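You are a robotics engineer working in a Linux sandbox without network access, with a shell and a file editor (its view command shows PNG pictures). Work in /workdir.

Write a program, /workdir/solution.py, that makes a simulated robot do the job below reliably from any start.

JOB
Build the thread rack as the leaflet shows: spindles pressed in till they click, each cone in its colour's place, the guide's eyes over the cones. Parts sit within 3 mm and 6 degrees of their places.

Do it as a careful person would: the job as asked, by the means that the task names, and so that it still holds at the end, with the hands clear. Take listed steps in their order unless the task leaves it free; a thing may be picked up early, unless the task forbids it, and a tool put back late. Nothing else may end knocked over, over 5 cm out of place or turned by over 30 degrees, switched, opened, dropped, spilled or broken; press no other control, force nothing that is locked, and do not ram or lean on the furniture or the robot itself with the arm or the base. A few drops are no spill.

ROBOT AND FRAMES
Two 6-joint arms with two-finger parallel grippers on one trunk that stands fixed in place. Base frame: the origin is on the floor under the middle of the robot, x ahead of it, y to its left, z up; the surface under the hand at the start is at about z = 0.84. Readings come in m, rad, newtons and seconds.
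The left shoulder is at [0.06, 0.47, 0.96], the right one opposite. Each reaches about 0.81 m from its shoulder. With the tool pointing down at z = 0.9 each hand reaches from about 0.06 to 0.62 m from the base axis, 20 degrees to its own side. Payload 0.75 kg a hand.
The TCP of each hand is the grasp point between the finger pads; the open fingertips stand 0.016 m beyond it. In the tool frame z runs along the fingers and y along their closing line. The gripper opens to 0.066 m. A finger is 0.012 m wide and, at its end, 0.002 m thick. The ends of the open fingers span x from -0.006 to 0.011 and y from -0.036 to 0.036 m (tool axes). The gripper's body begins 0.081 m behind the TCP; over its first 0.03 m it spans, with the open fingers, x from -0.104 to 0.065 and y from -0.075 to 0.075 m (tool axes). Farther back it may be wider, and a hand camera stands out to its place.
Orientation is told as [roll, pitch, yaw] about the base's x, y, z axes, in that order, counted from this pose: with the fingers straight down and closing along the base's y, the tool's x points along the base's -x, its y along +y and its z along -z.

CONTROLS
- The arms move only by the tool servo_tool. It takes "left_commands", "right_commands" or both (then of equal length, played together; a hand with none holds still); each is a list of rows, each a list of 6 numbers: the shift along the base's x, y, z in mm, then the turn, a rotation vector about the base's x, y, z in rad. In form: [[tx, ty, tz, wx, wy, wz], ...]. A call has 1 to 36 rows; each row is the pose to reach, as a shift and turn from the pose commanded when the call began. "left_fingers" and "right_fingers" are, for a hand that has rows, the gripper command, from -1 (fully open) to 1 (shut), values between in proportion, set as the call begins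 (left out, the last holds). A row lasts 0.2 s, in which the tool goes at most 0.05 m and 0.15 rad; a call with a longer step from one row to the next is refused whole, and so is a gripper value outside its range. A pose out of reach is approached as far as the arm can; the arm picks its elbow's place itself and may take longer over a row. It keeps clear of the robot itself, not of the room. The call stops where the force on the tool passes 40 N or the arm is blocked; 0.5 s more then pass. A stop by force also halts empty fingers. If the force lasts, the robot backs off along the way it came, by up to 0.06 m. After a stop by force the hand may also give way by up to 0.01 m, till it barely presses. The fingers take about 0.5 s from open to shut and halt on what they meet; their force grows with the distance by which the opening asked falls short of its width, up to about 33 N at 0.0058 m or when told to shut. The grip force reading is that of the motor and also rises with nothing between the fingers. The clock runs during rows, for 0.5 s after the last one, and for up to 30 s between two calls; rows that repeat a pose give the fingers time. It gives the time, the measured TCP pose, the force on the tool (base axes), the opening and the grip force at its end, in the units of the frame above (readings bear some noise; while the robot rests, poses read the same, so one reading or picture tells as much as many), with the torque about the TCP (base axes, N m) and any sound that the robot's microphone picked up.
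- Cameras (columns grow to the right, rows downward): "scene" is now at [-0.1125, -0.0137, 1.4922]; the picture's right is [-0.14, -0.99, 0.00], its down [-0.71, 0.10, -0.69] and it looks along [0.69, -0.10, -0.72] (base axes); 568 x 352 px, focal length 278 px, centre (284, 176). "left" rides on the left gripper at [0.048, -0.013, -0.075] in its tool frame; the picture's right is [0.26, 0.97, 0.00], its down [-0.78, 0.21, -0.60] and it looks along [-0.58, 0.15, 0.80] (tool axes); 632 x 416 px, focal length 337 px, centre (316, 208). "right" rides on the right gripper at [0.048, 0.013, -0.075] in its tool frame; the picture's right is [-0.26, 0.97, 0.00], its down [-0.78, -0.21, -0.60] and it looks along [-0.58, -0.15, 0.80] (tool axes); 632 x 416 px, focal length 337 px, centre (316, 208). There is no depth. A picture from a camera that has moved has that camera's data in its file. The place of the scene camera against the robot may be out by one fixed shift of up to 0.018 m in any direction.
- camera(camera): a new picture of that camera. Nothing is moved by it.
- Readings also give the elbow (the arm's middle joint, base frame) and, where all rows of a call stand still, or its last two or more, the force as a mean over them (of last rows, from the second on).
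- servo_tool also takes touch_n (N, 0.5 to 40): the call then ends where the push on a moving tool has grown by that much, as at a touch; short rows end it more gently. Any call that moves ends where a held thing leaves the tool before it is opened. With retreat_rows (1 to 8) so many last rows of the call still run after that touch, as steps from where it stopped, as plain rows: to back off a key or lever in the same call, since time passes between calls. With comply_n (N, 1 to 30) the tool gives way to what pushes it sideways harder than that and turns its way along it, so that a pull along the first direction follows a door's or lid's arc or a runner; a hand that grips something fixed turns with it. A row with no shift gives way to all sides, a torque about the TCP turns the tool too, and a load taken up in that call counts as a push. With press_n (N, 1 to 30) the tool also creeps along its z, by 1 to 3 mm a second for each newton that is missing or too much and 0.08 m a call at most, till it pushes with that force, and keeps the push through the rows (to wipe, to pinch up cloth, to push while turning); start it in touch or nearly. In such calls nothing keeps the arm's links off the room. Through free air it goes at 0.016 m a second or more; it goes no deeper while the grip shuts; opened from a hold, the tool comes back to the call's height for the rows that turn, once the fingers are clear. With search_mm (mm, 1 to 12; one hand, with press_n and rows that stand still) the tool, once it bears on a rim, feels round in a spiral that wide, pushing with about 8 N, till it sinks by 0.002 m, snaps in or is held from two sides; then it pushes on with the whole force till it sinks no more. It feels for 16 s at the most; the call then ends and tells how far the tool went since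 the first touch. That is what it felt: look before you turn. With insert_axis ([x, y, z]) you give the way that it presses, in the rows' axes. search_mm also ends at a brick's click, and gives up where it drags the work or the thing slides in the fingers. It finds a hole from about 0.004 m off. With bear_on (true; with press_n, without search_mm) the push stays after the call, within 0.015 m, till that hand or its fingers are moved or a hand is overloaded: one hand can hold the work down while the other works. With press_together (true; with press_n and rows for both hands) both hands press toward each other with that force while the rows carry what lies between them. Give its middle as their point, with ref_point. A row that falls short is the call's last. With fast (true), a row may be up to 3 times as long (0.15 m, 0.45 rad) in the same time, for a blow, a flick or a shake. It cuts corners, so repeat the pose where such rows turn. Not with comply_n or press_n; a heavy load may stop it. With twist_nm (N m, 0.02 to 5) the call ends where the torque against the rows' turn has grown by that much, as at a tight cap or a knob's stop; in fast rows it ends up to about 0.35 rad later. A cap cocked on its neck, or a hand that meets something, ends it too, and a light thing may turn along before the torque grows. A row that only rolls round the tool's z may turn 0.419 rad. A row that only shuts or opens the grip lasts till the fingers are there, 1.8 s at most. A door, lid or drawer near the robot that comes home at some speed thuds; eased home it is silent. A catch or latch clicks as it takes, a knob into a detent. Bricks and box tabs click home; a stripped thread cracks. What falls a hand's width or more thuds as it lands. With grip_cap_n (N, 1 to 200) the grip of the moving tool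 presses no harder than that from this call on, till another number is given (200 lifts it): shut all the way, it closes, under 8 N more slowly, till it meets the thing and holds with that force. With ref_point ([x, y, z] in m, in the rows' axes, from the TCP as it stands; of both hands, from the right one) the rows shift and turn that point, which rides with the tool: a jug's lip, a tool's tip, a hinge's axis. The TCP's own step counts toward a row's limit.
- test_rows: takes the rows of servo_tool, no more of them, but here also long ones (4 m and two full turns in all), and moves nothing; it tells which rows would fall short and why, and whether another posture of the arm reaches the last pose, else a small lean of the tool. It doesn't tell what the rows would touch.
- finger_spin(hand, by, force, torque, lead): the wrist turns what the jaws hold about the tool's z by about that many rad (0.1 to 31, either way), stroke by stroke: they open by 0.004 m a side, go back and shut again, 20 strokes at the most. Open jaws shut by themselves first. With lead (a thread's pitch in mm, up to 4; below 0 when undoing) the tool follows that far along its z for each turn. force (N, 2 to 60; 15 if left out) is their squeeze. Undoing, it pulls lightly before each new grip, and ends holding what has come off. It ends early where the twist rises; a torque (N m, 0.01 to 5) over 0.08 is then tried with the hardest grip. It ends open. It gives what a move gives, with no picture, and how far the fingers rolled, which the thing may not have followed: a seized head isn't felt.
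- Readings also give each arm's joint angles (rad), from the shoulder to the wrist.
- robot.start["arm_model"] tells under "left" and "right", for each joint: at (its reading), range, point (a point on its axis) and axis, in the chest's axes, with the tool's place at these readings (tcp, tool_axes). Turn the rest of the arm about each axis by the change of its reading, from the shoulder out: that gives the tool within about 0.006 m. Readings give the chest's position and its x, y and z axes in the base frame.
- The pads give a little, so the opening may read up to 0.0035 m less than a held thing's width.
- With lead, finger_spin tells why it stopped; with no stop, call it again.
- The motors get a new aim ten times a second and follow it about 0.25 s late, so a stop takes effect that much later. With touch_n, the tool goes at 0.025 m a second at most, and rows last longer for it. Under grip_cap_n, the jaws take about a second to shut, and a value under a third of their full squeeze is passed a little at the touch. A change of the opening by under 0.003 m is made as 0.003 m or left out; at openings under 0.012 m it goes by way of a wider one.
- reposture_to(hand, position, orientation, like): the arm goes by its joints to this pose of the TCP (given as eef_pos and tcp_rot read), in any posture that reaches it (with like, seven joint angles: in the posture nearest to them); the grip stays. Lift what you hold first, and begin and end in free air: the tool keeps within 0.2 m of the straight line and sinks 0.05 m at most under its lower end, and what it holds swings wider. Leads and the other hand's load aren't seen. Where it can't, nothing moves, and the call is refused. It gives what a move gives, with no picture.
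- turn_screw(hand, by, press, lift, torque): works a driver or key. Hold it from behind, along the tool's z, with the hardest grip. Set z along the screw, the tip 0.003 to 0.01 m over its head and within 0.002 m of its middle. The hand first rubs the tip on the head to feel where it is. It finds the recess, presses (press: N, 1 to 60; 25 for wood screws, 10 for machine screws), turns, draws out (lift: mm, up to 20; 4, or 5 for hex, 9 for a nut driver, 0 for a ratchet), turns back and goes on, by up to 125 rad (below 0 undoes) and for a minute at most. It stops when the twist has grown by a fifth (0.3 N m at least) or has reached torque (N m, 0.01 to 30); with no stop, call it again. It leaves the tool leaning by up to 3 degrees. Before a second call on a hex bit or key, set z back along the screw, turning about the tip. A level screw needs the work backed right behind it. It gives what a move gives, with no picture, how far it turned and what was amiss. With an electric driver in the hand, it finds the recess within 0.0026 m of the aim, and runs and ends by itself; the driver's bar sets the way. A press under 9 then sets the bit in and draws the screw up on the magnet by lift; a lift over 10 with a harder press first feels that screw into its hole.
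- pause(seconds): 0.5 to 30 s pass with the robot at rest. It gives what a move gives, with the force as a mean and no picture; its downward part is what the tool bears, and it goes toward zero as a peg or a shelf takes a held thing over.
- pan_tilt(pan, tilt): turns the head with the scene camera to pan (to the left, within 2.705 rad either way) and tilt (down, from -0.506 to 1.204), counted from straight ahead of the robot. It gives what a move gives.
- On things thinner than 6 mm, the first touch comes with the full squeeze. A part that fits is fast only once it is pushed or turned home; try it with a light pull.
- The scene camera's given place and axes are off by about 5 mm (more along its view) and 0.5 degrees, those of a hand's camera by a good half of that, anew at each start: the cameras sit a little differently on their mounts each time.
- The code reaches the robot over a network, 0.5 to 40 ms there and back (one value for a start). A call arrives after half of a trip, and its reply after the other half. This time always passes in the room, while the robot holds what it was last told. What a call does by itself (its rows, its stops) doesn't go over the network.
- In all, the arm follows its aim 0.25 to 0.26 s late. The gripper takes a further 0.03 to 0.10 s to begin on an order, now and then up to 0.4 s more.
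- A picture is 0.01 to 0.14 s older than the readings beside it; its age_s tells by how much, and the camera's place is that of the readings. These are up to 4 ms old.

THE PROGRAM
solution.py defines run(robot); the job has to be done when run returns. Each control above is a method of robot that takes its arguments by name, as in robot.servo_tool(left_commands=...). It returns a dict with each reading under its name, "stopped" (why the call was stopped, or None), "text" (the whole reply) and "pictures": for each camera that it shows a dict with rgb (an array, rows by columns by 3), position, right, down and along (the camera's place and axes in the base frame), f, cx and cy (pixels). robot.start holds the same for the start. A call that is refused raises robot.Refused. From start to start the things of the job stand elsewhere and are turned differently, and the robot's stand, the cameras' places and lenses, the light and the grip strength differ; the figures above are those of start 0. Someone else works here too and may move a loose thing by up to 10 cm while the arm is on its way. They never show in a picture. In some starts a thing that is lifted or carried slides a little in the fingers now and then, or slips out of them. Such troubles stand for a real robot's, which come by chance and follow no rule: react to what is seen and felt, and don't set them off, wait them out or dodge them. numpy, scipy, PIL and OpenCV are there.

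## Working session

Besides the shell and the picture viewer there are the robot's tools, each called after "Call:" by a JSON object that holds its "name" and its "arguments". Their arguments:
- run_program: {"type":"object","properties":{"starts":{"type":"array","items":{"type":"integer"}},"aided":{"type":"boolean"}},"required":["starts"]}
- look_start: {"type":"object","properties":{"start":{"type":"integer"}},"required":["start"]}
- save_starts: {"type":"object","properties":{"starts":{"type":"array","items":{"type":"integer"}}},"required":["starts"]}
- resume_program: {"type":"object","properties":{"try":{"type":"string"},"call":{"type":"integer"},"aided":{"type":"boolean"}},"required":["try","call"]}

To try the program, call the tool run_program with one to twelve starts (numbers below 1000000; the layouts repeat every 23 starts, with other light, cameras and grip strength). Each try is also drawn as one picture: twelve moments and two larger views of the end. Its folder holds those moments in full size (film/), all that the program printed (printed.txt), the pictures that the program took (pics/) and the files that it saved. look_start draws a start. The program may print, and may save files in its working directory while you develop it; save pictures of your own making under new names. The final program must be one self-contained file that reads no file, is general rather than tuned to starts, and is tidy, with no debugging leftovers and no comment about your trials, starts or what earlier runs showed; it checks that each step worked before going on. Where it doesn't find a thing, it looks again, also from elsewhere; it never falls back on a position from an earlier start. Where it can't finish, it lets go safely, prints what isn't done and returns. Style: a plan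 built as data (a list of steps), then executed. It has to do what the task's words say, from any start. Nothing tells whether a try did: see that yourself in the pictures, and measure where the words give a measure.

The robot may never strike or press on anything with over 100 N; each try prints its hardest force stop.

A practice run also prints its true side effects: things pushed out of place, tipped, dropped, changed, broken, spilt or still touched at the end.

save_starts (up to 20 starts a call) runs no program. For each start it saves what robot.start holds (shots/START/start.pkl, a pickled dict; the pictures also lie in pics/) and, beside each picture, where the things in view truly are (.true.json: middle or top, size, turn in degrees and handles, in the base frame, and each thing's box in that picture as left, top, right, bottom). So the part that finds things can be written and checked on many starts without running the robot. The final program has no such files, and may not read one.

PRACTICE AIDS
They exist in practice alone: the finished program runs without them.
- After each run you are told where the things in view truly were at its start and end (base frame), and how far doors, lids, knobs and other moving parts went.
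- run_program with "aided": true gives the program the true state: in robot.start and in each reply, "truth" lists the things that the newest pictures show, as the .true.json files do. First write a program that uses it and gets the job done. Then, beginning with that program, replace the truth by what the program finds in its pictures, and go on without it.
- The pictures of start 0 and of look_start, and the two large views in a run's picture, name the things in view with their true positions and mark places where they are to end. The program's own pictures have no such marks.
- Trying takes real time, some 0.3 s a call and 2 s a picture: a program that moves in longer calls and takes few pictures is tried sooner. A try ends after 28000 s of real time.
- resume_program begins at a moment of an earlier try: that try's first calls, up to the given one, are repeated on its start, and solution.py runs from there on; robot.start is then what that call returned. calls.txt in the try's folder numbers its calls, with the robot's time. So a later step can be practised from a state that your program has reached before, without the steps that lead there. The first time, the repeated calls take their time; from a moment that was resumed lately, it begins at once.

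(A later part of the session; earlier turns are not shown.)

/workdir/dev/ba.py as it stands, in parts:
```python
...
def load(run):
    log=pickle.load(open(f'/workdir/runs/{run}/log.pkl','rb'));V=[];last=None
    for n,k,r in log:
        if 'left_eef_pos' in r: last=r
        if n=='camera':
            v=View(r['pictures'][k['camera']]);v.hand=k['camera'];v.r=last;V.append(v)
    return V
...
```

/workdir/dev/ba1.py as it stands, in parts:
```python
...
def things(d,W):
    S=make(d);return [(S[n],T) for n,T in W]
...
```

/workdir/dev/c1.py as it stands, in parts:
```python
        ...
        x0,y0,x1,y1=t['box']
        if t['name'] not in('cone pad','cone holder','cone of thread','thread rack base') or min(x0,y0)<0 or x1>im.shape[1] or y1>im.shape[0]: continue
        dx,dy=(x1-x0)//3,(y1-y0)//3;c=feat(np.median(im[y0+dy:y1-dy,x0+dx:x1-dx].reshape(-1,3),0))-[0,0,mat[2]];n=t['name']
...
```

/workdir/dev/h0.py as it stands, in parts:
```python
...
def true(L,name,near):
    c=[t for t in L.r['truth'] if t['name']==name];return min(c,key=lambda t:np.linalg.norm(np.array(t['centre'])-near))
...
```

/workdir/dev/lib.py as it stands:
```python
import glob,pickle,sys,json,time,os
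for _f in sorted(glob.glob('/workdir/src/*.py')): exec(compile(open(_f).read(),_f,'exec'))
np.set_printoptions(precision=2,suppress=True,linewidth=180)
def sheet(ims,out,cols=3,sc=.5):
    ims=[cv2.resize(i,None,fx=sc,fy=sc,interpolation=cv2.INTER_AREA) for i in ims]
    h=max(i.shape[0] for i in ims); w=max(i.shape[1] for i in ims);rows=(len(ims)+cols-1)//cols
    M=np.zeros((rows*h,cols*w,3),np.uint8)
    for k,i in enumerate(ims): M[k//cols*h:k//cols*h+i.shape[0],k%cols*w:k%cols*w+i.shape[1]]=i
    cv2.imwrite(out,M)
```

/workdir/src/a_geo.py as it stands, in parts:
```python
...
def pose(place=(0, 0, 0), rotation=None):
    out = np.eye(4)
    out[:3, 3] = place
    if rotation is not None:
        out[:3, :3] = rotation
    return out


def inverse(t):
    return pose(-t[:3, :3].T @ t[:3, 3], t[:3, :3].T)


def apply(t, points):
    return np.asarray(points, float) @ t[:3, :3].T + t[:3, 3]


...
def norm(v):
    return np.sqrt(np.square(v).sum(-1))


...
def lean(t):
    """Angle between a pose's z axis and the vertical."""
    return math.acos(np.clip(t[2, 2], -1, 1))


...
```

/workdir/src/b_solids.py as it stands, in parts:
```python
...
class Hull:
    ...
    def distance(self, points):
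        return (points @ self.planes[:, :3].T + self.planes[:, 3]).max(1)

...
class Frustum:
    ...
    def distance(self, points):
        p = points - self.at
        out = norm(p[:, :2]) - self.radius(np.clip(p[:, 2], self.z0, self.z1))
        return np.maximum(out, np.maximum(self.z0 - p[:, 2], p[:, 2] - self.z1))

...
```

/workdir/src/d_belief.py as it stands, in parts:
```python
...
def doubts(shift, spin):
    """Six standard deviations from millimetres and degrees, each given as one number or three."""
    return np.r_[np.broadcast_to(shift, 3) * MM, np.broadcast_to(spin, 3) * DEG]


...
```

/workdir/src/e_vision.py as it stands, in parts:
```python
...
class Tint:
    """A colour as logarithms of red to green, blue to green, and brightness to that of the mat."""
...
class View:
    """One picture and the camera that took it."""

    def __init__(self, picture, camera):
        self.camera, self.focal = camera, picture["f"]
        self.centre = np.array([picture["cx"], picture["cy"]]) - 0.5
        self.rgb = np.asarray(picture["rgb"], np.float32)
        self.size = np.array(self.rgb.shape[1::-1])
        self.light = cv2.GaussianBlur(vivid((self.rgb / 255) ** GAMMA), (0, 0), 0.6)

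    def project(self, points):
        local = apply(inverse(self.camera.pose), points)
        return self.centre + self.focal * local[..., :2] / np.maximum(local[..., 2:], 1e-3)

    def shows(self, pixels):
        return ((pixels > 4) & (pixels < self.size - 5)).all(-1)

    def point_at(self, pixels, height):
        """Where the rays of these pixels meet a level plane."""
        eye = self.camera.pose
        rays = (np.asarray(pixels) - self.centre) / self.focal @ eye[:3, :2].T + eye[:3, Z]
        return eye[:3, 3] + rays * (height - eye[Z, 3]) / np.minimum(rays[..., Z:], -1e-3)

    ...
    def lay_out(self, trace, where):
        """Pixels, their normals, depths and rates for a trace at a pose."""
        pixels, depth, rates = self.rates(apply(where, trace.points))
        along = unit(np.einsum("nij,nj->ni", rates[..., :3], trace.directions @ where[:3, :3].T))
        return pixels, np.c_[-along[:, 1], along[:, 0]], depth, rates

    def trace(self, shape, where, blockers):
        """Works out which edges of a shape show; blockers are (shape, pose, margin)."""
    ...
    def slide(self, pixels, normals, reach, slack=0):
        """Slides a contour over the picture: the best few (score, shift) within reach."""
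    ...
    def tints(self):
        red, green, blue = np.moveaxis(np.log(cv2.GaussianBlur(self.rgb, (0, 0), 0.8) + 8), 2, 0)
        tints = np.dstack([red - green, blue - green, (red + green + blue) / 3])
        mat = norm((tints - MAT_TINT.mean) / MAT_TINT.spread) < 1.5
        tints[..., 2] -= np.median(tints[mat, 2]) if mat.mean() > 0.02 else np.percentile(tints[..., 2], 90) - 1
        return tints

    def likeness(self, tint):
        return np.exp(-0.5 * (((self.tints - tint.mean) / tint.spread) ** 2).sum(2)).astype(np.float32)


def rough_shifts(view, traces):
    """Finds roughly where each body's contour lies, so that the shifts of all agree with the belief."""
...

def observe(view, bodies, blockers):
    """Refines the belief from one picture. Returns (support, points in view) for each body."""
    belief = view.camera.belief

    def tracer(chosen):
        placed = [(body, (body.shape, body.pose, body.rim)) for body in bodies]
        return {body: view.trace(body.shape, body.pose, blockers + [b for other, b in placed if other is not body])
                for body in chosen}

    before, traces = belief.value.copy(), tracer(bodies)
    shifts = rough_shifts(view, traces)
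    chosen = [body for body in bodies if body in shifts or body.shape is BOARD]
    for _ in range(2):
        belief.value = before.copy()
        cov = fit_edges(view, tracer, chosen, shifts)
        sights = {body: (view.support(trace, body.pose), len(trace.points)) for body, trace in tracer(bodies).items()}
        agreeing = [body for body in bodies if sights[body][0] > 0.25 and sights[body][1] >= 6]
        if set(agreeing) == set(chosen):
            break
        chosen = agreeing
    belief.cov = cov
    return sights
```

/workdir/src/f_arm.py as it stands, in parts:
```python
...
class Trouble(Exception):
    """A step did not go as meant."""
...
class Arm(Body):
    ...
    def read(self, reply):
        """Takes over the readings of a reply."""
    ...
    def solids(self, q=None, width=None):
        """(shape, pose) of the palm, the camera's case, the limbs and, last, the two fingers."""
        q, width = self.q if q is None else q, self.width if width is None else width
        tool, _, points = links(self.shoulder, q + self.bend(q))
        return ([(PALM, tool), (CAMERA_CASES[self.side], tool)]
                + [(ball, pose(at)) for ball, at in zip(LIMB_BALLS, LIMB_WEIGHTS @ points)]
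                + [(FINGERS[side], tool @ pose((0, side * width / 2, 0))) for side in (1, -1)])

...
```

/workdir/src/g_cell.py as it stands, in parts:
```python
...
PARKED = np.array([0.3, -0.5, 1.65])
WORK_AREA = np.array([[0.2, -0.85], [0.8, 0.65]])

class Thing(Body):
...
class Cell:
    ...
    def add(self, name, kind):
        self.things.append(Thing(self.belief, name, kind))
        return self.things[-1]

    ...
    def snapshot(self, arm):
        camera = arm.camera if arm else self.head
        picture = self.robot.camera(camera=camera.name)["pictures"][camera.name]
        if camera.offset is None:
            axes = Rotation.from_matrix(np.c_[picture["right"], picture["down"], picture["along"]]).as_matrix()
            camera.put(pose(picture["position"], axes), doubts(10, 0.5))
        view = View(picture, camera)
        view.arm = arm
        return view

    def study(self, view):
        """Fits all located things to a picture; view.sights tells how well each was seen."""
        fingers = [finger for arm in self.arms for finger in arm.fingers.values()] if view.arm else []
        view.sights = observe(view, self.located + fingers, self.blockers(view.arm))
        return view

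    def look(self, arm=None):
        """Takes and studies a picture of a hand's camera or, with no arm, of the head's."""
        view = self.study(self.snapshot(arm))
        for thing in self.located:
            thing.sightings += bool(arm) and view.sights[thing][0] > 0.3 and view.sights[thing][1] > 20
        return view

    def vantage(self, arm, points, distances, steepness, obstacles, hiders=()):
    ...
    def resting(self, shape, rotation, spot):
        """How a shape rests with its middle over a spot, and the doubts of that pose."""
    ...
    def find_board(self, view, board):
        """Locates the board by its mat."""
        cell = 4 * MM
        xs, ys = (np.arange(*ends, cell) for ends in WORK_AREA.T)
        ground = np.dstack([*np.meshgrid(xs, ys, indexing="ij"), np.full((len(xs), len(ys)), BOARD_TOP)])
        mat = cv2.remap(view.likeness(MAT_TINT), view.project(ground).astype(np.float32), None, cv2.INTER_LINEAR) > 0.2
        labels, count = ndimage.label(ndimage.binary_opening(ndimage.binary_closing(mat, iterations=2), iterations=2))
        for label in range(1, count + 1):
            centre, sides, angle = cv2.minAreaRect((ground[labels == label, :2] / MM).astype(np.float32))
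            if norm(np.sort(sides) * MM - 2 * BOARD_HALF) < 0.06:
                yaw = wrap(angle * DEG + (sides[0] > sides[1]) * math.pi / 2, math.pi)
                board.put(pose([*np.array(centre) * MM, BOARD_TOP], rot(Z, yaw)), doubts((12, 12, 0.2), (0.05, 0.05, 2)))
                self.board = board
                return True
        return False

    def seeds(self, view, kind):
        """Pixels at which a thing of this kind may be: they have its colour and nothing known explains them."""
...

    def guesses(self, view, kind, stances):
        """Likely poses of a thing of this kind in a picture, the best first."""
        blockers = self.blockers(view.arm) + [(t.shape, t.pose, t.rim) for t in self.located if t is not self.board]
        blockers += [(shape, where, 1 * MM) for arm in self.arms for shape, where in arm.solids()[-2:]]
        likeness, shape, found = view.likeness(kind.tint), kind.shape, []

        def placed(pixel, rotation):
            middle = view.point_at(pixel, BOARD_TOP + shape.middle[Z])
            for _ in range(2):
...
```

```bash
cd /workdir/src; python3 - <<'EOF'
s=open('g_cell.py').read()
i=s.index('    def guesses(')
s=s[:i]+'''    def guesses(self, view, kind):
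        """(rating, pose, doubts) for a thing of this kind at each seed, the best first."""
        shape, found = kind.shape, []
        own_fingers = [(part, where, 1 * MM) for part, where in view.arm.solids()[-2:]] if view.arm else []

        def placed(pixel, rotation):
            middle = view.point_at(pixel, BOARD_TOP + shape.middle[Z])
            for _ in range(2):
                where, deviations = self.resting(shape, rotation, middle)
                middle = view.point_at(pixel, apply(where, shape.middle)[Z])
            return where, deviations

        for seed in self.seeds(view, kind):
            rated = []
            for rotation in kind.stances:
                where, _ = placed(seed, rotation)
                pixels, normals, depth, _ = view.lay_out(view.trace(shape, where, own_fingers), where)
                if len(pixels) >= 12:
                    score, shift = view.slide(pixels, normals, int(0.7 * view.focal * shape.size / depth.mean()) + 2)[0]
                    where, deviations = placed(seed + shift, rotation)
                    rated.append((score * view.tinted(kind, where), where, deviations))
            found += sorted(rated, key=lambda guess: -guess[0])[:3]
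        return sorted(found, key=lambda guess: -guess[0])

    def try_guess(self, view, thing, where, deviations):
        """Fits a thing from a guessed pose and rates the fit; the belief is left as it was."""
        value, cov = self.belief.value.copy(), self.belief.cov.copy()
        blockers = self.blockers(view.arm) + [(t.shape, t.pose, t.rim) for t in self.located]
        blockers += [(part, at, 1 * MM) for arm in self.arms for part, at in arm.solids()[-2:]]
        self.belief.cov[:] = 0
        thing.put(where, deviations, about=pose(apply(where, thing.shape.middle)))
        support, count = observe(view, [thing], blockers, [thing])[thing]
        where, thing.offset = thing.pose, None
        self.belief.value, self.belief.cov = value, cov
        return support * view.tinted(thing.kind, where) * min(1, count / 25), where

    def locate(self, view, things):
        """Seeks lost things in a picture that has not been studied yet, then studies it."""
        fresh = []
        for kind in dict.fromkeys(thing.kind for thing in things):
            missing = [thing for thing in things if thing.kind is kind]
            tried = [(*self.try_guess(view, missing[0], where, deviations), deviations)
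                     for _, where, deviations in self.guesses(view, kind)[:2 * len(missing) + 3]]
            for rating, where, deviations in sorted(tried, key=lambda guess: -guess[0]):
                skin = apply(where, kind.shape.skin)
                overlap = min(t.shape.distance(apply(inverse(t.pose), skin)).min() for t in self.located)
                if missing and rating > FOUND_RATING and overlap > -8 * MM:
                    fresh.append(missing.pop(0))
                    fresh[-1].put(where, deviations * [6, 6, 1, 1, 1, 1], about=pose(apply(where, kind.shape.middle)))
                    fresh[-1].sightings = 0
        return self.study(view, fresh)


'''
s=s.replace('''    def study(self, view):
        """Fits all located things to a picture; view.sights tells how well each was seen."""
        fingers = [finger for arm in self.arms for finger in arm.fingers.values()] if view.arm else []
        view.sights = observe(view, self.located + fingers, self.blockers(view.arm))
        return view

    def look(self, arm=None):
        """Takes and studies a picture of a hand's camera or, with no arm, of the head's."""
        view = self.study(self.snapshot(arm))
        for thing in self.located:
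            thing.sightings += bool(arm) and view.sights[thing][0] > 0.3 and view.sights[thing][1] > 20
        return view
''','''    def study(self, view, fresh=()):
        """Fits all located things to a picture; view.sights tells how well each was seen."""
        fingers = [finger for arm in self.arms for finger in arm.fingers.values()] if view.arm else []
        view.sights = observe(view, self.located + fingers, self.blockers(view.arm), fresh)
        for thing in self.located:
            thing.sightings += bool(view.arm) and view.sees(thing)
        return view

    def look(self, arm=None):
        """Takes and studies a picture of a hand's camera or, with no arm, of the head's."""
        return self.study(self.snapshot(arm))
''')
s=s.replace("WORK_AREA =","FOUND_RATING = 0.15\nWORK_AREA =")
s=s.replace("view = View(picture, camera)\n        view.arm = arm\n        return view","return View(picture, camera, arm)")
s=s.replace("doubts((12, 12, 0.2), (0.05, 0.05, 2))","doubts((50, 50, 0.2), (0.05, 0.05, 3))")
open('g_cell.py','w').write(s)
s=open('e_vision.py').read()
s=s.replace('''    def __init__(self, picture, camera):
        self.camera, self.focal = camera, picture["f"]''','''    def __init__(self, picture, camera, arm):
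        self.camera, self.arm, self.focal, self.sights = camera, arm, picture["f"], {}''')
s=s.replace('''    def likeness(self, tint):
        return np.exp(-0.5 * (((self.tints - tint.mean) / tint.spread) ** 2).sum(2)).astype(np.float32)
''','''    def likeness(self, tint, rows=slice(None), columns=slice(None)):
        return np.exp(-0.5 * (((self.tints[rows, columns] - tint.mean) / tint.spread) ** 2).sum(-1)).astype(np.float32)

    def tinted(self, kind, where):
        """How well the picture's colours suit a thing of this kind at this pose."""
        core = np.vstack([0.6 * s.corners + 0.4 * s.corners.mean(0) for s in kind.shape.solids[kind.coloured]])
        pixels = self.project(apply(where, core))
        columns, rows = pixels[self.shows(pixels)].round().astype(int).T
        return float(self.likeness(kind.tint, rows, columns).sum() / len(pixels))

    def sees(self, body):
        support, count = self.sights.get(body, (0, 0))
        return support > 0.3 and count >= 15
''')
s=s.replace('''def observe(view, bodies, blockers):
    """Refines the belief from one picture. Returns (support, points in view) for each body."""''','''def observe(view, bodies, blockers, fresh=()):
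    """Refines the belief from one picture, in which the fresh bodies have just been found.
    Returns (support, points in view) for each body."""''')
s=s.replace('''    before, traces = belief.value.copy(), tracer(bodies)
    shifts = rough_shifts(view, traces)
''','''    before = belief.value.copy()
    shifts = rough_shifts(view, tracer([body for body in bodies if body not in fresh]))
    shifts.update({body: np.zeros(2) for body in fresh})
''')
open('e_vision.py','w').write(s)
EOF
cat > h_kinds.py <<'EOF'
# ---------------------------------------------------------------------------
# The kinds of things: how they look, rest and are gripped
# ---------------------------------------------------------------------------
@dataclasses.dataclass(frozen=True)
class Grip:
    """Ways to grip a thing: `pinch`, a point of the tool, goes to one of its `spots`. Lengths in mm, angles in degrees."""
    spots: tuple
    tilts: tuple
    pinch: tuple
    width: float
    opening: float
    azimuths: tuple = ()


@dataclasses.dataclass(frozen=True, eq=False)
class Kind:
    shape: Shape
    tint: Tint = None
    girth: float = 0.0
    stances: tuple = ()
    grip: Grip = None
    coloured: slice = dataclasses.field(default_factory=lambda: slice(None))
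    on_board: bool = False


def turned(tilt, headings):
    return tuple(rot(Z, a * DEG) @ rot(Y, tilt * DEG) for a in headings)


UPRIGHT = turned(0, [0])
ALL_ROUND = range(0, 360, 15)
BLACK = Tint((-0.07, 0.07, -0.7), (0.13, 0.1, 0.35))
GREY = Tint((-0.09, 0.08, 0.52), (0.08, 0.07, 0.2))
CREAM = Tint((-0.02, -0.04, 0.92), (0.1, 0.1, 0.25))
THREADS = {"red": Tint((0.93, 0.04, -0.2), (0.3, 0.2, 0.5)), "yellow": Tint((0.2, -0.85, 0.25), (0.2, 0.3, 0.5)),
           "blue": Tint((-0.33, 0.6, -0.1), (0.2, 0.2, 0.5))}

BASE_KIND = Kind(BASE, CREAM, 0.11, turned(0, range(-48, 49, 6)), on_board=True, coloured=slice(1))
GUIDE_KIND = Kind(GUIDE, BLACK, 0.018, turned(0, range(-90, 91, 6)), coloured=slice(2))
SPINDLE_KIND = Kind(SPINDLE, grip=Grip([(0, 0, 74)], (45, 40, 50, 35, 55, 60, 65), (4, 0, 4), 10, 30))
MAST_KIND = Kind(MAST)
PAD_KIND = Kind(PAD, GREY, 0.05, UPRIGHT)
HOLDER_KIND = Kind(HOLDER, BLACK, 0.034, UPRIGHT + turned(97, ALL_ROUND))
CONE_KINDS = {colour: Kind(CONE, tint, 0.045, UPRIGHT + turned(95.7, ALL_ROUND), coloured=slice(1, 2))
              for colour, tint in THREADS.items()}


EOF
cat > i_job.py <<'EOF'
# ---------------------------------------------------------------------------
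# The job
# ---------------------------------------------------------------------------
def at(x, y, z=0):
    return pose(np.array([x, y, z]) * MM)


class Job(Cell):
    def __init__(self, robot):
        super().__init__(robot)
        self.base, self.guide, self.mast = (self.add(*entry) for entry in (
            ("base", BASE_KIND), ("guide", GUIDE_KIND), ("mast", MAST_KIND)))
        self.cones = {colour: self.add(colour + " cone", kind) for colour, kind in CONE_KINDS.items()}
        self.pads, self.holders, self.spindles = ([self.add(name, kind) for _ in HOLE_PLACES] for name, kind in (
            ("pad", PAD_KIND), ("holder", HOLDER_KIND), ("spindle", SPINDLE_KIND)))

    def map_table(self, view):
        board = Thing(self.belief, "board", Kind(BOARD))
        if not self.find_board(view, board):
            raise Trouble("the kit's board is not in sight")
        self.things.append(board)
        fixed = doubts(0.1, 0.1)
        value, cov = self.belief.value.copy(), self.belief.cov.copy()
        observe(view, [board], self.blockers(None), [board])
        where, self.belief.value, self.belief.cov = board.pose, value, cov
        board.put(where, doubts((50, 50, 0.2), (0.05, 0.05, 3)))
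        for part, shape, place in [*zip(self.spindles, [STAND] * 3, STAND_PLACES), (self.mast, MAST_BLOCK, MAST_BLOCK_PLACE)]:
            stand = self.add("stand", Kind(shape))
            stand.put(board.pose @ at(*place), fixed, board)
            part.put(stand.pose, doubts(0.2, 0.5), stand)
        self.keep_out = [(LEAFLET, board.pose @ at(315, -17, -11))]
        fresh = self.located
        self.locate(view, [thing for thing in self.things if thing.offset is None], fresh)
EOF
python3 - <<'EOF'
s=open('g_cell.py').read()
s=s.replace('''    def locate(self, view, things):
        """Seeks lost things in a picture that has not been studied yet, then studies it."""
        fresh = []
''','''    def locate(self, view, things, fresh=()):
        """Seeks lost things in a picture that has not been studied yet, then studies it."""
        fresh = list(fresh)
''')
open('g_cell.py','w').write(s)
EOF
cd ../dev; cat >> lib.py <<'EOF'
exec(open('/workdir/dev/dbg.py').read())
EOF
cat > dbg.py <<'EOF'
def overlay(cell,view,sc=2):
    im=cv2.resize((255*(view.rgb[...,::-1]/255)**.8).astype(np.uint8),None,fx=sc,fy=sc,interpolation=cv2.INTER_CUBIC)
    bodies=cell.located+([f for a in cell.arms for f in a.fingers.values()] if view.arm else [])
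    placed=[(b,(b.shape,b.pose,b.rim)) for b in bodies]
    for b in bodies:
        tr=view.trace(b.shape,b.pose,cell.blockers(view.arm)+[p for o,p in placed if o is not b])
        if not len(tr.points): continue
        uv=view.project(apply(b.pose,tr.points));s=view.sights.get(b,(0,0))
        c=(0,255,0) if s[0]>.3 else (0,0,255)
        for p in uv: im[int(round(p[1]*sc+(sc-1)/2)):,int(round(p[0]*sc+(sc-1)/2)):][:sc//2+1,:sc//2+1]=c
        if len(uv)>10: cv2.putText(im,'%d/%d'%(s[0]*100,s[1]),tuple((uv.min(0)*sc).astype(int)),0,.25*sc,(255,0,255),1,cv2.LINE_AA)
    return im
TRUE_NAMES={'pad':'cone pad','holder':'cone holder','cone':'cone of thread','mast':'square mast','guide':'thread guide','spindle':'spindle','base':'thread rack base'}
def truth_error(t,truth):
    c=[x for x in truth if x['name']==TRUE_NAMES.get(t.name.split()[-1])]
    if not c or t.offset is None: return None
    x=min(c,key=lambda x:norm(t.middle-x['centre']));return (t.middle-x['centre'])*1000,lean(t.pose)/DEG,x['tilt']
EOF
cat > t1.py <<'EOF'
exec(open('lib.py').read())
class R: pass
ims=[]
for s in map(int,sys.argv[1:]):
    r=R();r.start=st=pickle.load(open(f'../shots/{s}/start.pkl','rb'));r.camera=lambda camera:st
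    truth=json.load(open(glob.glob(f'../shots/{s}/pics/*scene.true.json')[0]))['things']
    j=Job(r);t0=time.time();v=j.snapshot(None)
    tg=j.try_guess;log=[]
    def spy(view,thing,*a):
        o=tg(view,thing,*a);log.append('%s:%.2f'%(thing.name[:3],o[0]));return o
    j.try_guess=spy
    try: j.map_table(v)
    except Trouble as e: print(s,e);continue
    print(s,'%.1fs'%(time.time()-t0),' '.join(log))
    print('   ',' '.join('%s%s'%(t.name[:3],'?' if t.offset is None else truth_error(t,truth)[0].round().astype(int)) for t in j.things if t.name not in('stand','board','spindle') and (t.offset is None or truth_error(t,truth))))
    ims.append(overlay(j,v,3))
sheet(ims,'../v/a.png',2,.55)
EOF
python3 t1.py 0 3 4 8
```

```text
0 3.9s bas:0.86 bas:0.86 bas:0.86 bas:0.25 bas:0.24 gui:0.00 gui:0.18 gui:0.22 gui:0.25 gui:0.06 red:0.73 red:0.48 red:0.49 red:0.23 red:0.27 yel:0.32 yel:0.15 yel:0.14 yel:0.00 yel:0.00 blu:0.73 blu:0.51 blu:0.56 pad:0.69 pad:0.53 pad:0.75 pad:0.19 pad:0.22 pad:0.15 pad:0.09 hol:0.77 hol:0.67 hol:0.40 hol:0.00 hol:0.00 hol:0.00 hol:0.00 hol:0.00 hol:0.00
    bas[ 0 -3  0] gui[ 260 -338   -8] mas[ 1 -3  0] red[ 0 -4  0] yel[-1 -3  0] blu[ 0 -4  0] pad[ 5 -3 -2] pad[ 0 -3  0] pad[ 0 -3  0] hol[ 0 -3  0] hol[ 1 -4 -1] hol?
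3 3.5s bas:0.81 bas:0.81 bas:0.81 bas:0.23 bas:0.25 gui:0.12 gui:0.22 gui:0.12 gui:0.15 gui:0.11 red:0.54 red:0.56 red:0.38 red:0.44 red:0.35 yel:0.73 yel:0.53 yel:0.45 yel:0.07 yel:0.06 blu:0.64 blu:0.58 blu:0.64 pad:0.76 pad:0.67 pad:0.58 hol:0.54 hol:0.63 hol:0.61 hol:0.60 hol:0.55 hol:0.61 hol:0.69 hol:0.52 hol:0.48
    gui[-291 -442  -11] mas[1 0 0] red[ 32 -14 -30] yel[ 5 -3 -1] blu[ 7 -3  0] pad[ 0 -1  0] pad[2 1 0] pad[0 0 2] hol[ 3 -1  0] hol[ 3 -1  0] hol[ 5 -2 -1]
4 3.6s bas:0.80 bas:0.80 bas:0.80 bas:0.55 bas:0.57 gui:0.24 gui:0.24 gui:0.25 gui:0.15 gui:0.17 red:0.53 red:0.59 red:0.53 red:0.27 red:0.34 yel:0.75 yel:0.53 yel:0.37 blu:0.43 blu:0.51 blu:0.36 pad:0.78 pad:0.84 pad:0.67 pad:0.09 pad:0.08 hol:0.76 hol:0.65 hol:0.64 hol:0.73 hol:0.60 hol:0.52 hol:0.27 hol:0.19 hol:0.31
    gui[ 216 -227    0] mas[-4 -4  0] red[ 11  -5 -30] yel[-4 -4  0] blu[ 16 -13 -30] pad[-3 -4  0] pad[-4 -3  0] pad[-4 -3  1] hol[-3 -4  0] hol[-3 -4  0] hol[-3 -4 -1]
8 3.6s bas:0.87 bas:0.87 bas:0.90 bas:0.90 bas:0.87 gui:0.00 gui:0.06 gui:0.00 gui:0.00 gui:0.00 red:0.36 red:0.69 red:0.66 red:0.39 red:0.37 yel:0.72 yel:0.41 yel:0.53 yel:0.00 yel:0.00 blu:0.50 blu:0.53 blu:0.28 pad:0.93 pad:0.77 pad:0.37 pad:0.14 pad:0.00 pad:0.07 pad:0.00 hol:0.56 hol:0.60 hol:0.58 hol:0.00 hol:0.00 hol:0.00 hol:0.00 hol:0.00 hol:0.00
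    bas[12 -4  0] gui? mas[-8 -6  0] red[ 44 -24 -30] yel[ 13 -12   0] blu[ 12 -14   1] pad[10 -1  0] pad[ 8 -2  0] pad[11 -2 -4] hol[15 -9 -1] hol[ 16 -12  -1] hol[ 13 -10   0]
```

```bash
cd /workdir; ls; wc -l src/*.py dev/*.py; cat src/a_geo.py src/b_solids.py
```

```text
dev
mont.py
pics
runs
shots
solution.py
src
start0
v
zoom.py
   116 src/a_geo.py
   162 src/b_solids.py
   145 src/c_kit.py
    68 src/d_belief.py
   246 src/e_vision.py
   148 src/f_arm.py
   310 src/g_cell.py
    47 src/h_kinds.py
    33 src/i_job.py
    22 dev/ba.py
    46 dev/ba1.py
    49 dev/ba2.py
    49 dev/ba3.py
    20 dev/c1.py
    17 dev/dbg.py
    29 dev/dims.py
    21 dev/e1.py
    20 dev/e2.py
    26 dev/e3.py
    20 dev/e4.py
    22 dev/e5.py
    10 dev/e6.py
    17 dev/f1.py
    70 dev/f2.py
    11 dev/f3.py
    29 dev/f4.py
    99 dev/geo.py
    49 dev/h0.py
    11 dev/ke.py
    32 dev/ke2.py
    40 dev/kin0.py
    31 dev/kp.py
     5 dev/lg.py
    10 dev/lib.py
    11 dev/plot.py
   125 dev/solids.py
    17 dev/t1.py
    34 dev/vis0.py
  2217 total
"""Builds the thread rack of the leaflet with a two-armed robot."""
import dataclasses
import functools
import itertools
import math

import cv2
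import numpy as np
from scipy import ndimage, optimize, spatial
from scipy.spatial.transform import Rotation

# ---------------------------------------------------------------------------
# Poses: 4 x 4 matrices in metres
# ---------------------------------------------------------------------------
MM = 0.001
DEG = math.pi / 180
X, Y, Z = range(3)
UP = np.array([0.0, 0.0, 1.0])
TOOL_DOWN = np.diag([-1.0, 1.0, -1.0])


def turn(vector):
    return cv2.Rodrigues(np.asarray(vector, float))[0]


def turn_of(matrix):
    return Rotation.from_matrix(matrix[:3, :3]).as_rotvec()


def rot(axis, angle):
    """Turn about axis X, Y or Z; an array of angles gives an array of matrices."""
    i, j = (axis + 1) % 3, (axis + 2) % 3
    out = np.zeros(np.shape(angle) + (3, 3))
    out[..., axis, axis] = 1
    out[..., i, i] = out[..., j, j] = np.cos(angle)
    out[..., j, i] = np.sin(angle)
    out[..., i, j] = -out[..., j, i]
    return out


def pose(place=(0, 0, 0), rotation=None):
    out = np.eye(4)
    out[:3, 3] = place
    if rotation is not None:
        out[:3, :3] = rotation
    return out


def inverse(t):
    return pose(-t[:3, :3].T @ t[:3, 3], t[:3, :3].T)


def apply(t, points):
    return np.asarray(points, float) @ t[:3, :3].T + t[:3, 3]


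def moved(t, shift, spin=(0, 0, 0)):
    """The pose shifted, and turned about its own origin, in the outer frame's axes."""
    return pose(t[:3, 3] + shift, turn(spin) @ t[:3, :3])


def lifted(t, height):
    return moved(t, UP * height)


def gap(a, b):
    """Shift and turn that take pose a to pose b."""
    return np.r_[b[:3, 3] - a[:3, 3], turn_of(b[:3, :3] @ a[:3, :3].T)]


def small_move(six):
    return pose(six[:3], turn(six[3:]))


def adjoint(t):
    """Takes a small shift and turn from a pose's own axes to the outer frame."""
    out = np.zeros((6, 6))
    out[:3, :3] = out[3:, 3:] = t[:3, :3]
    out[:3, 3:] = np.cross(t[:3, 3], t[:3, :3].T).T
    return out


def between(a, b, count):
    """Poses on the straight way from a to b, without a."""
    step = gap(a, b) / count
    return [moved(a, step[:3] * i, step[3:] * i) for i in range(1, count + 1)]


def norm(v):
    return np.sqrt(np.square(v).sum(-1))


def unit(v):
    v = np.asarray(v, float)
    return v / np.maximum(norm(v), 1e-12)[..., None]


def swing(a, b):
    """The shortest turn, as a vector, that takes direction a to direction b."""
    axis = np.cross(a, b)
    return unit(axis) * math.atan2(norm(axis), np.dot(a, b))


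def lean(t):
    """Angle between a pose's z axis and the vertical."""
    return math.acos(np.clip(t[2, 2], -1, 1))


def heading(v):
    return math.atan2(v[1], v[0])


def wrap(a, period=2 * math.pi):
    return (a + period / 2) % period - period / 2


# ---------------------------------------------------------------------------
# Solids and the shapes made of them (sizes in mm)
# ---------------------------------------------------------------------------
def thinned(points, spacing):
    return points[np.unique(np.round(points / spacing), axis=0, return_index=True)[1]]


class Hull:
    """A convex solid, given by its corners."""

    def __init__(self, corners):
        self.corners = np.array(corners, float) * MM
        hull = spatial.ConvexHull(self.corners)
        self.planes = np.unique(hull.equations.round(7), axis=0)
        self.faces = self.corners[hull.simplices]

    def skin(self, spacing):
        """Points all over the surface."""
        points = []
        for face in self.faces:
            n = int(norm(face - face[[1, 2, 0]]).max() / spacing * 2) + 1
            shares = [(i, j, n - i - j) for i in range(n + 1) for j in range(n + 1 - i)]
            points.append(np.array(shares) @ face / n)
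        return np.vstack([self.corners, thinned(np.vstack(points), spacing)])

    def distance(self, points):
        return (points @ self.planes[:, :3].T + self.planes[:, 3]).max(1)

    def hides(self, points, eye, margin):
        """Whether the line from each point to the eye passes through the solid."""
        start = points @ self.planes[:, :3].T + self.planes[:, 3] - margin
        rate = (eye - points) @ self.planes[:, :3].T
        cut = -start / np.where(np.abs(rate) < 1e-12, 1e-12, rate)
        entering = rate <= -1e-12
        return (np.where(entering, cut, 0).max(1, initial=0)
                < np.where(entering, 1, cut).min(1, initial=1))


def block(x0, x1, y0, y1, z0, z1):
    return Hull(list(itertools.product((x0, x1), (y0, y1), (z0, z1))))


class Frustum:
    """A cut cone along z, with radius r0 at z0 and r1 at z1, and perhaps a bore."""

    def __init__(self, z0, r0, z1, r1, bore=0.0, at=(0, 0)):
        self.z0, self.r0, self.z1, self.r1, self.bore = np.array([z0, r0, z1, r1, bore]) * MM
        self.at = np.array([*at, 0.0]) * MM
        self.slope = (self.r1 - self.r0) / (self.z1 - self.z0)
        self.corners = np.vstack([circle(z, r, at, 16)[0] for z, r in ((z0, r0), (z1, r1))])

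    def radius(self, z):
        return self.r0 + self.slope * (z - self.z0)

    def skin(self, spacing):
        heights = np.linspace(self.z0, self.z1, int((self.z1 - self.z0) / spacing) + 2)
        return np.vstack([circle(z / MM, self.radius(z) / MM, self.at / MM, int(6 * self.r0 / spacing) + 4)[0]
                          for z in heights])

    def distance(self, points):
        p = points - self.at
        out = norm(p[:, :2]) - self.radius(np.clip(p[:, 2], self.z0, self.z1))
        return np.maximum(out, np.maximum(self.z0 - p[:, 2], p[:, 2] - self.z1))

    def hides(self, points, eye, margin):
        p, ray = points - self.at, eye - points
        rise = np.where(np.abs(ray[:, 2]) < 1e-9, 1e-9, ray[:, 2])
        ends = np.sort([(self.z0 - margin - p[:, 2]) / rise, (self.z1 + margin - p[:, 2]) / rise], axis=0)
        near, far = np.clip(ends, 0, 1)
        r, growth = self.radius(p[:, 2]) + margin, self.slope * rise
        a = (ray[:, :2] ** 2).sum(1) - growth ** 2
        b = (p[:, :2] * ray[:, :2]).sum(1) - r * growth
        steps = np.array([near, far, np.clip(-b / np.maximum(a, 1e-12), near, far)])
        off_axis = norm(p[:, :2] + steps[..., None] * ray[:, :2])
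        inside = (off_axis < r + steps * growth).any(0)
        return (near < far) & inside & (off_axis.max(0) > self.bore - margin)

    def outline(self, eye, count):
        """The two lines along which the side turns away from the eye."""
        e = eye - self.at
        ratio = self.radius(e[2]) / max(math.hypot(e[0], e[1]), 1e-9)
        if abs(ratio) >= 1:
            return []
        angles = heading(e) + np.array([-1, 1]) * math.acos(ratio)
        return [segment(*((self.at + [r * math.cos(a), r * math.sin(a), z]) / MM
                          for z, r in ((self.z0, self.r0), (self.z1, self.r1))), count) for a in angles]


class Ball:
    def __init__(self, r):
        self.r = r * MM
        self.corners = np.vstack([np.eye(3), -np.eye(3)]) * self.r

    def distance(self, points):
        return norm(points) - self.r

    def hides(self, points, eye, margin):
        ray = eye - points
        nearest = np.clip(-(points * ray).sum(1) / (ray ** 2).sum(1), 0, 1)
        return norm(points + nearest[:, None] * ray) < self.r + margin


def segment(a, b, count=None):
    """Points on a straight edge, and its direction at each."""
    a, b = np.array(a, float), np.array(b, float)
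    count = count or int(np.clip(norm(b - a) / 1.5, 5, 60))
    share = (np.arange(count) + 1) / (count + 1)
    return (a + share[:, None] * (b - a)) * MM, np.tile(unit(b - a), (count, 1))


def circle(z, r, at=(0, 0), count=None):
    count = count or int(np.clip(r * 4, 24, 72))
    a = np.arange(count) * 2 * math.pi / count
    points = np.c_[at[0] + r * np.cos(a), at[1] + r * np.sin(a), np.full(count, z)]
    return points * MM, np.c_[-np.sin(a), np.cos(a), np.zeros(count)]


def rectangle(x0, x1, y0, y1, z):
    corners = [(x0, y0, z), (x1, y0, z), (x1, y1, z), (x0, y1, z)]
    return [segment(corners[i - 1], corners[i]) for i in range(4)]


def uprights(x0, x1, y0, y1, z0, z1):
    return [segment((x, y, z0), (x, y, z1)) for x in (x0, x1) for y in (y0, y1)]


def block_edges(x0, x1, y0, y1, z0, z1):
    return rectangle(x0, x1, y0, y1, z0) + rectangle(x0, x1, y0, y1, z1) + uprights(x0, x1, y0, y1, z0, z1)


class Shape:
    """A kind of thing: its solids, its sharp edges, and the round sides that show an outline."""

    def __init__(self, solids, edges=(), sides=()):
        self.solids, self.edges, self.sides = solids, list(edges), sides
        self.corners = np.vstack([s.corners for s in solids])
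        self.middle = (self.corners.min(0) + self.corners.max(0)) / 2
        self.size = norm(self.corners - self.middle).max()
        self.height = self.corners[:, Z].max()

    def skin(self):
        return np.vstack([s.skin(7 * MM) for s in self.solids])

    def contour(self, eye):
        """Points, directions and edge numbers of all that may show as an edge from the eye."""
        lines = list(self.edges)
        for side in self.sides:
            lines += side.outline(eye, int(np.clip((side.z1 - side.z0) / (2 * MM), 4, 40)))
        return (np.vstack([p for p, _ in lines]), np.vstack([d for _, d in lines]),
                np.concatenate([np.full(len(p), i) for i, (p, _) in enumerate(lines)]))

    def hides(self, points, eye, margin):
        hidden = np.zeros(len(points), bool)
        ray, offset = unit(eye - points), self.middle - points
        near = (offset ** 2).sum(1) - (offset * ray).sum(1) ** 2 < (self.size + abs(margin) * 2) ** 2
        if near.any():
            hidden[near] = np.any([s.hides(points[near], eye, margin) for s in self.solids], axis=0)
        return hidden

    def distance(self, points):
        return np.min([s.distance(points) for s in self.solids], axis=0)
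```

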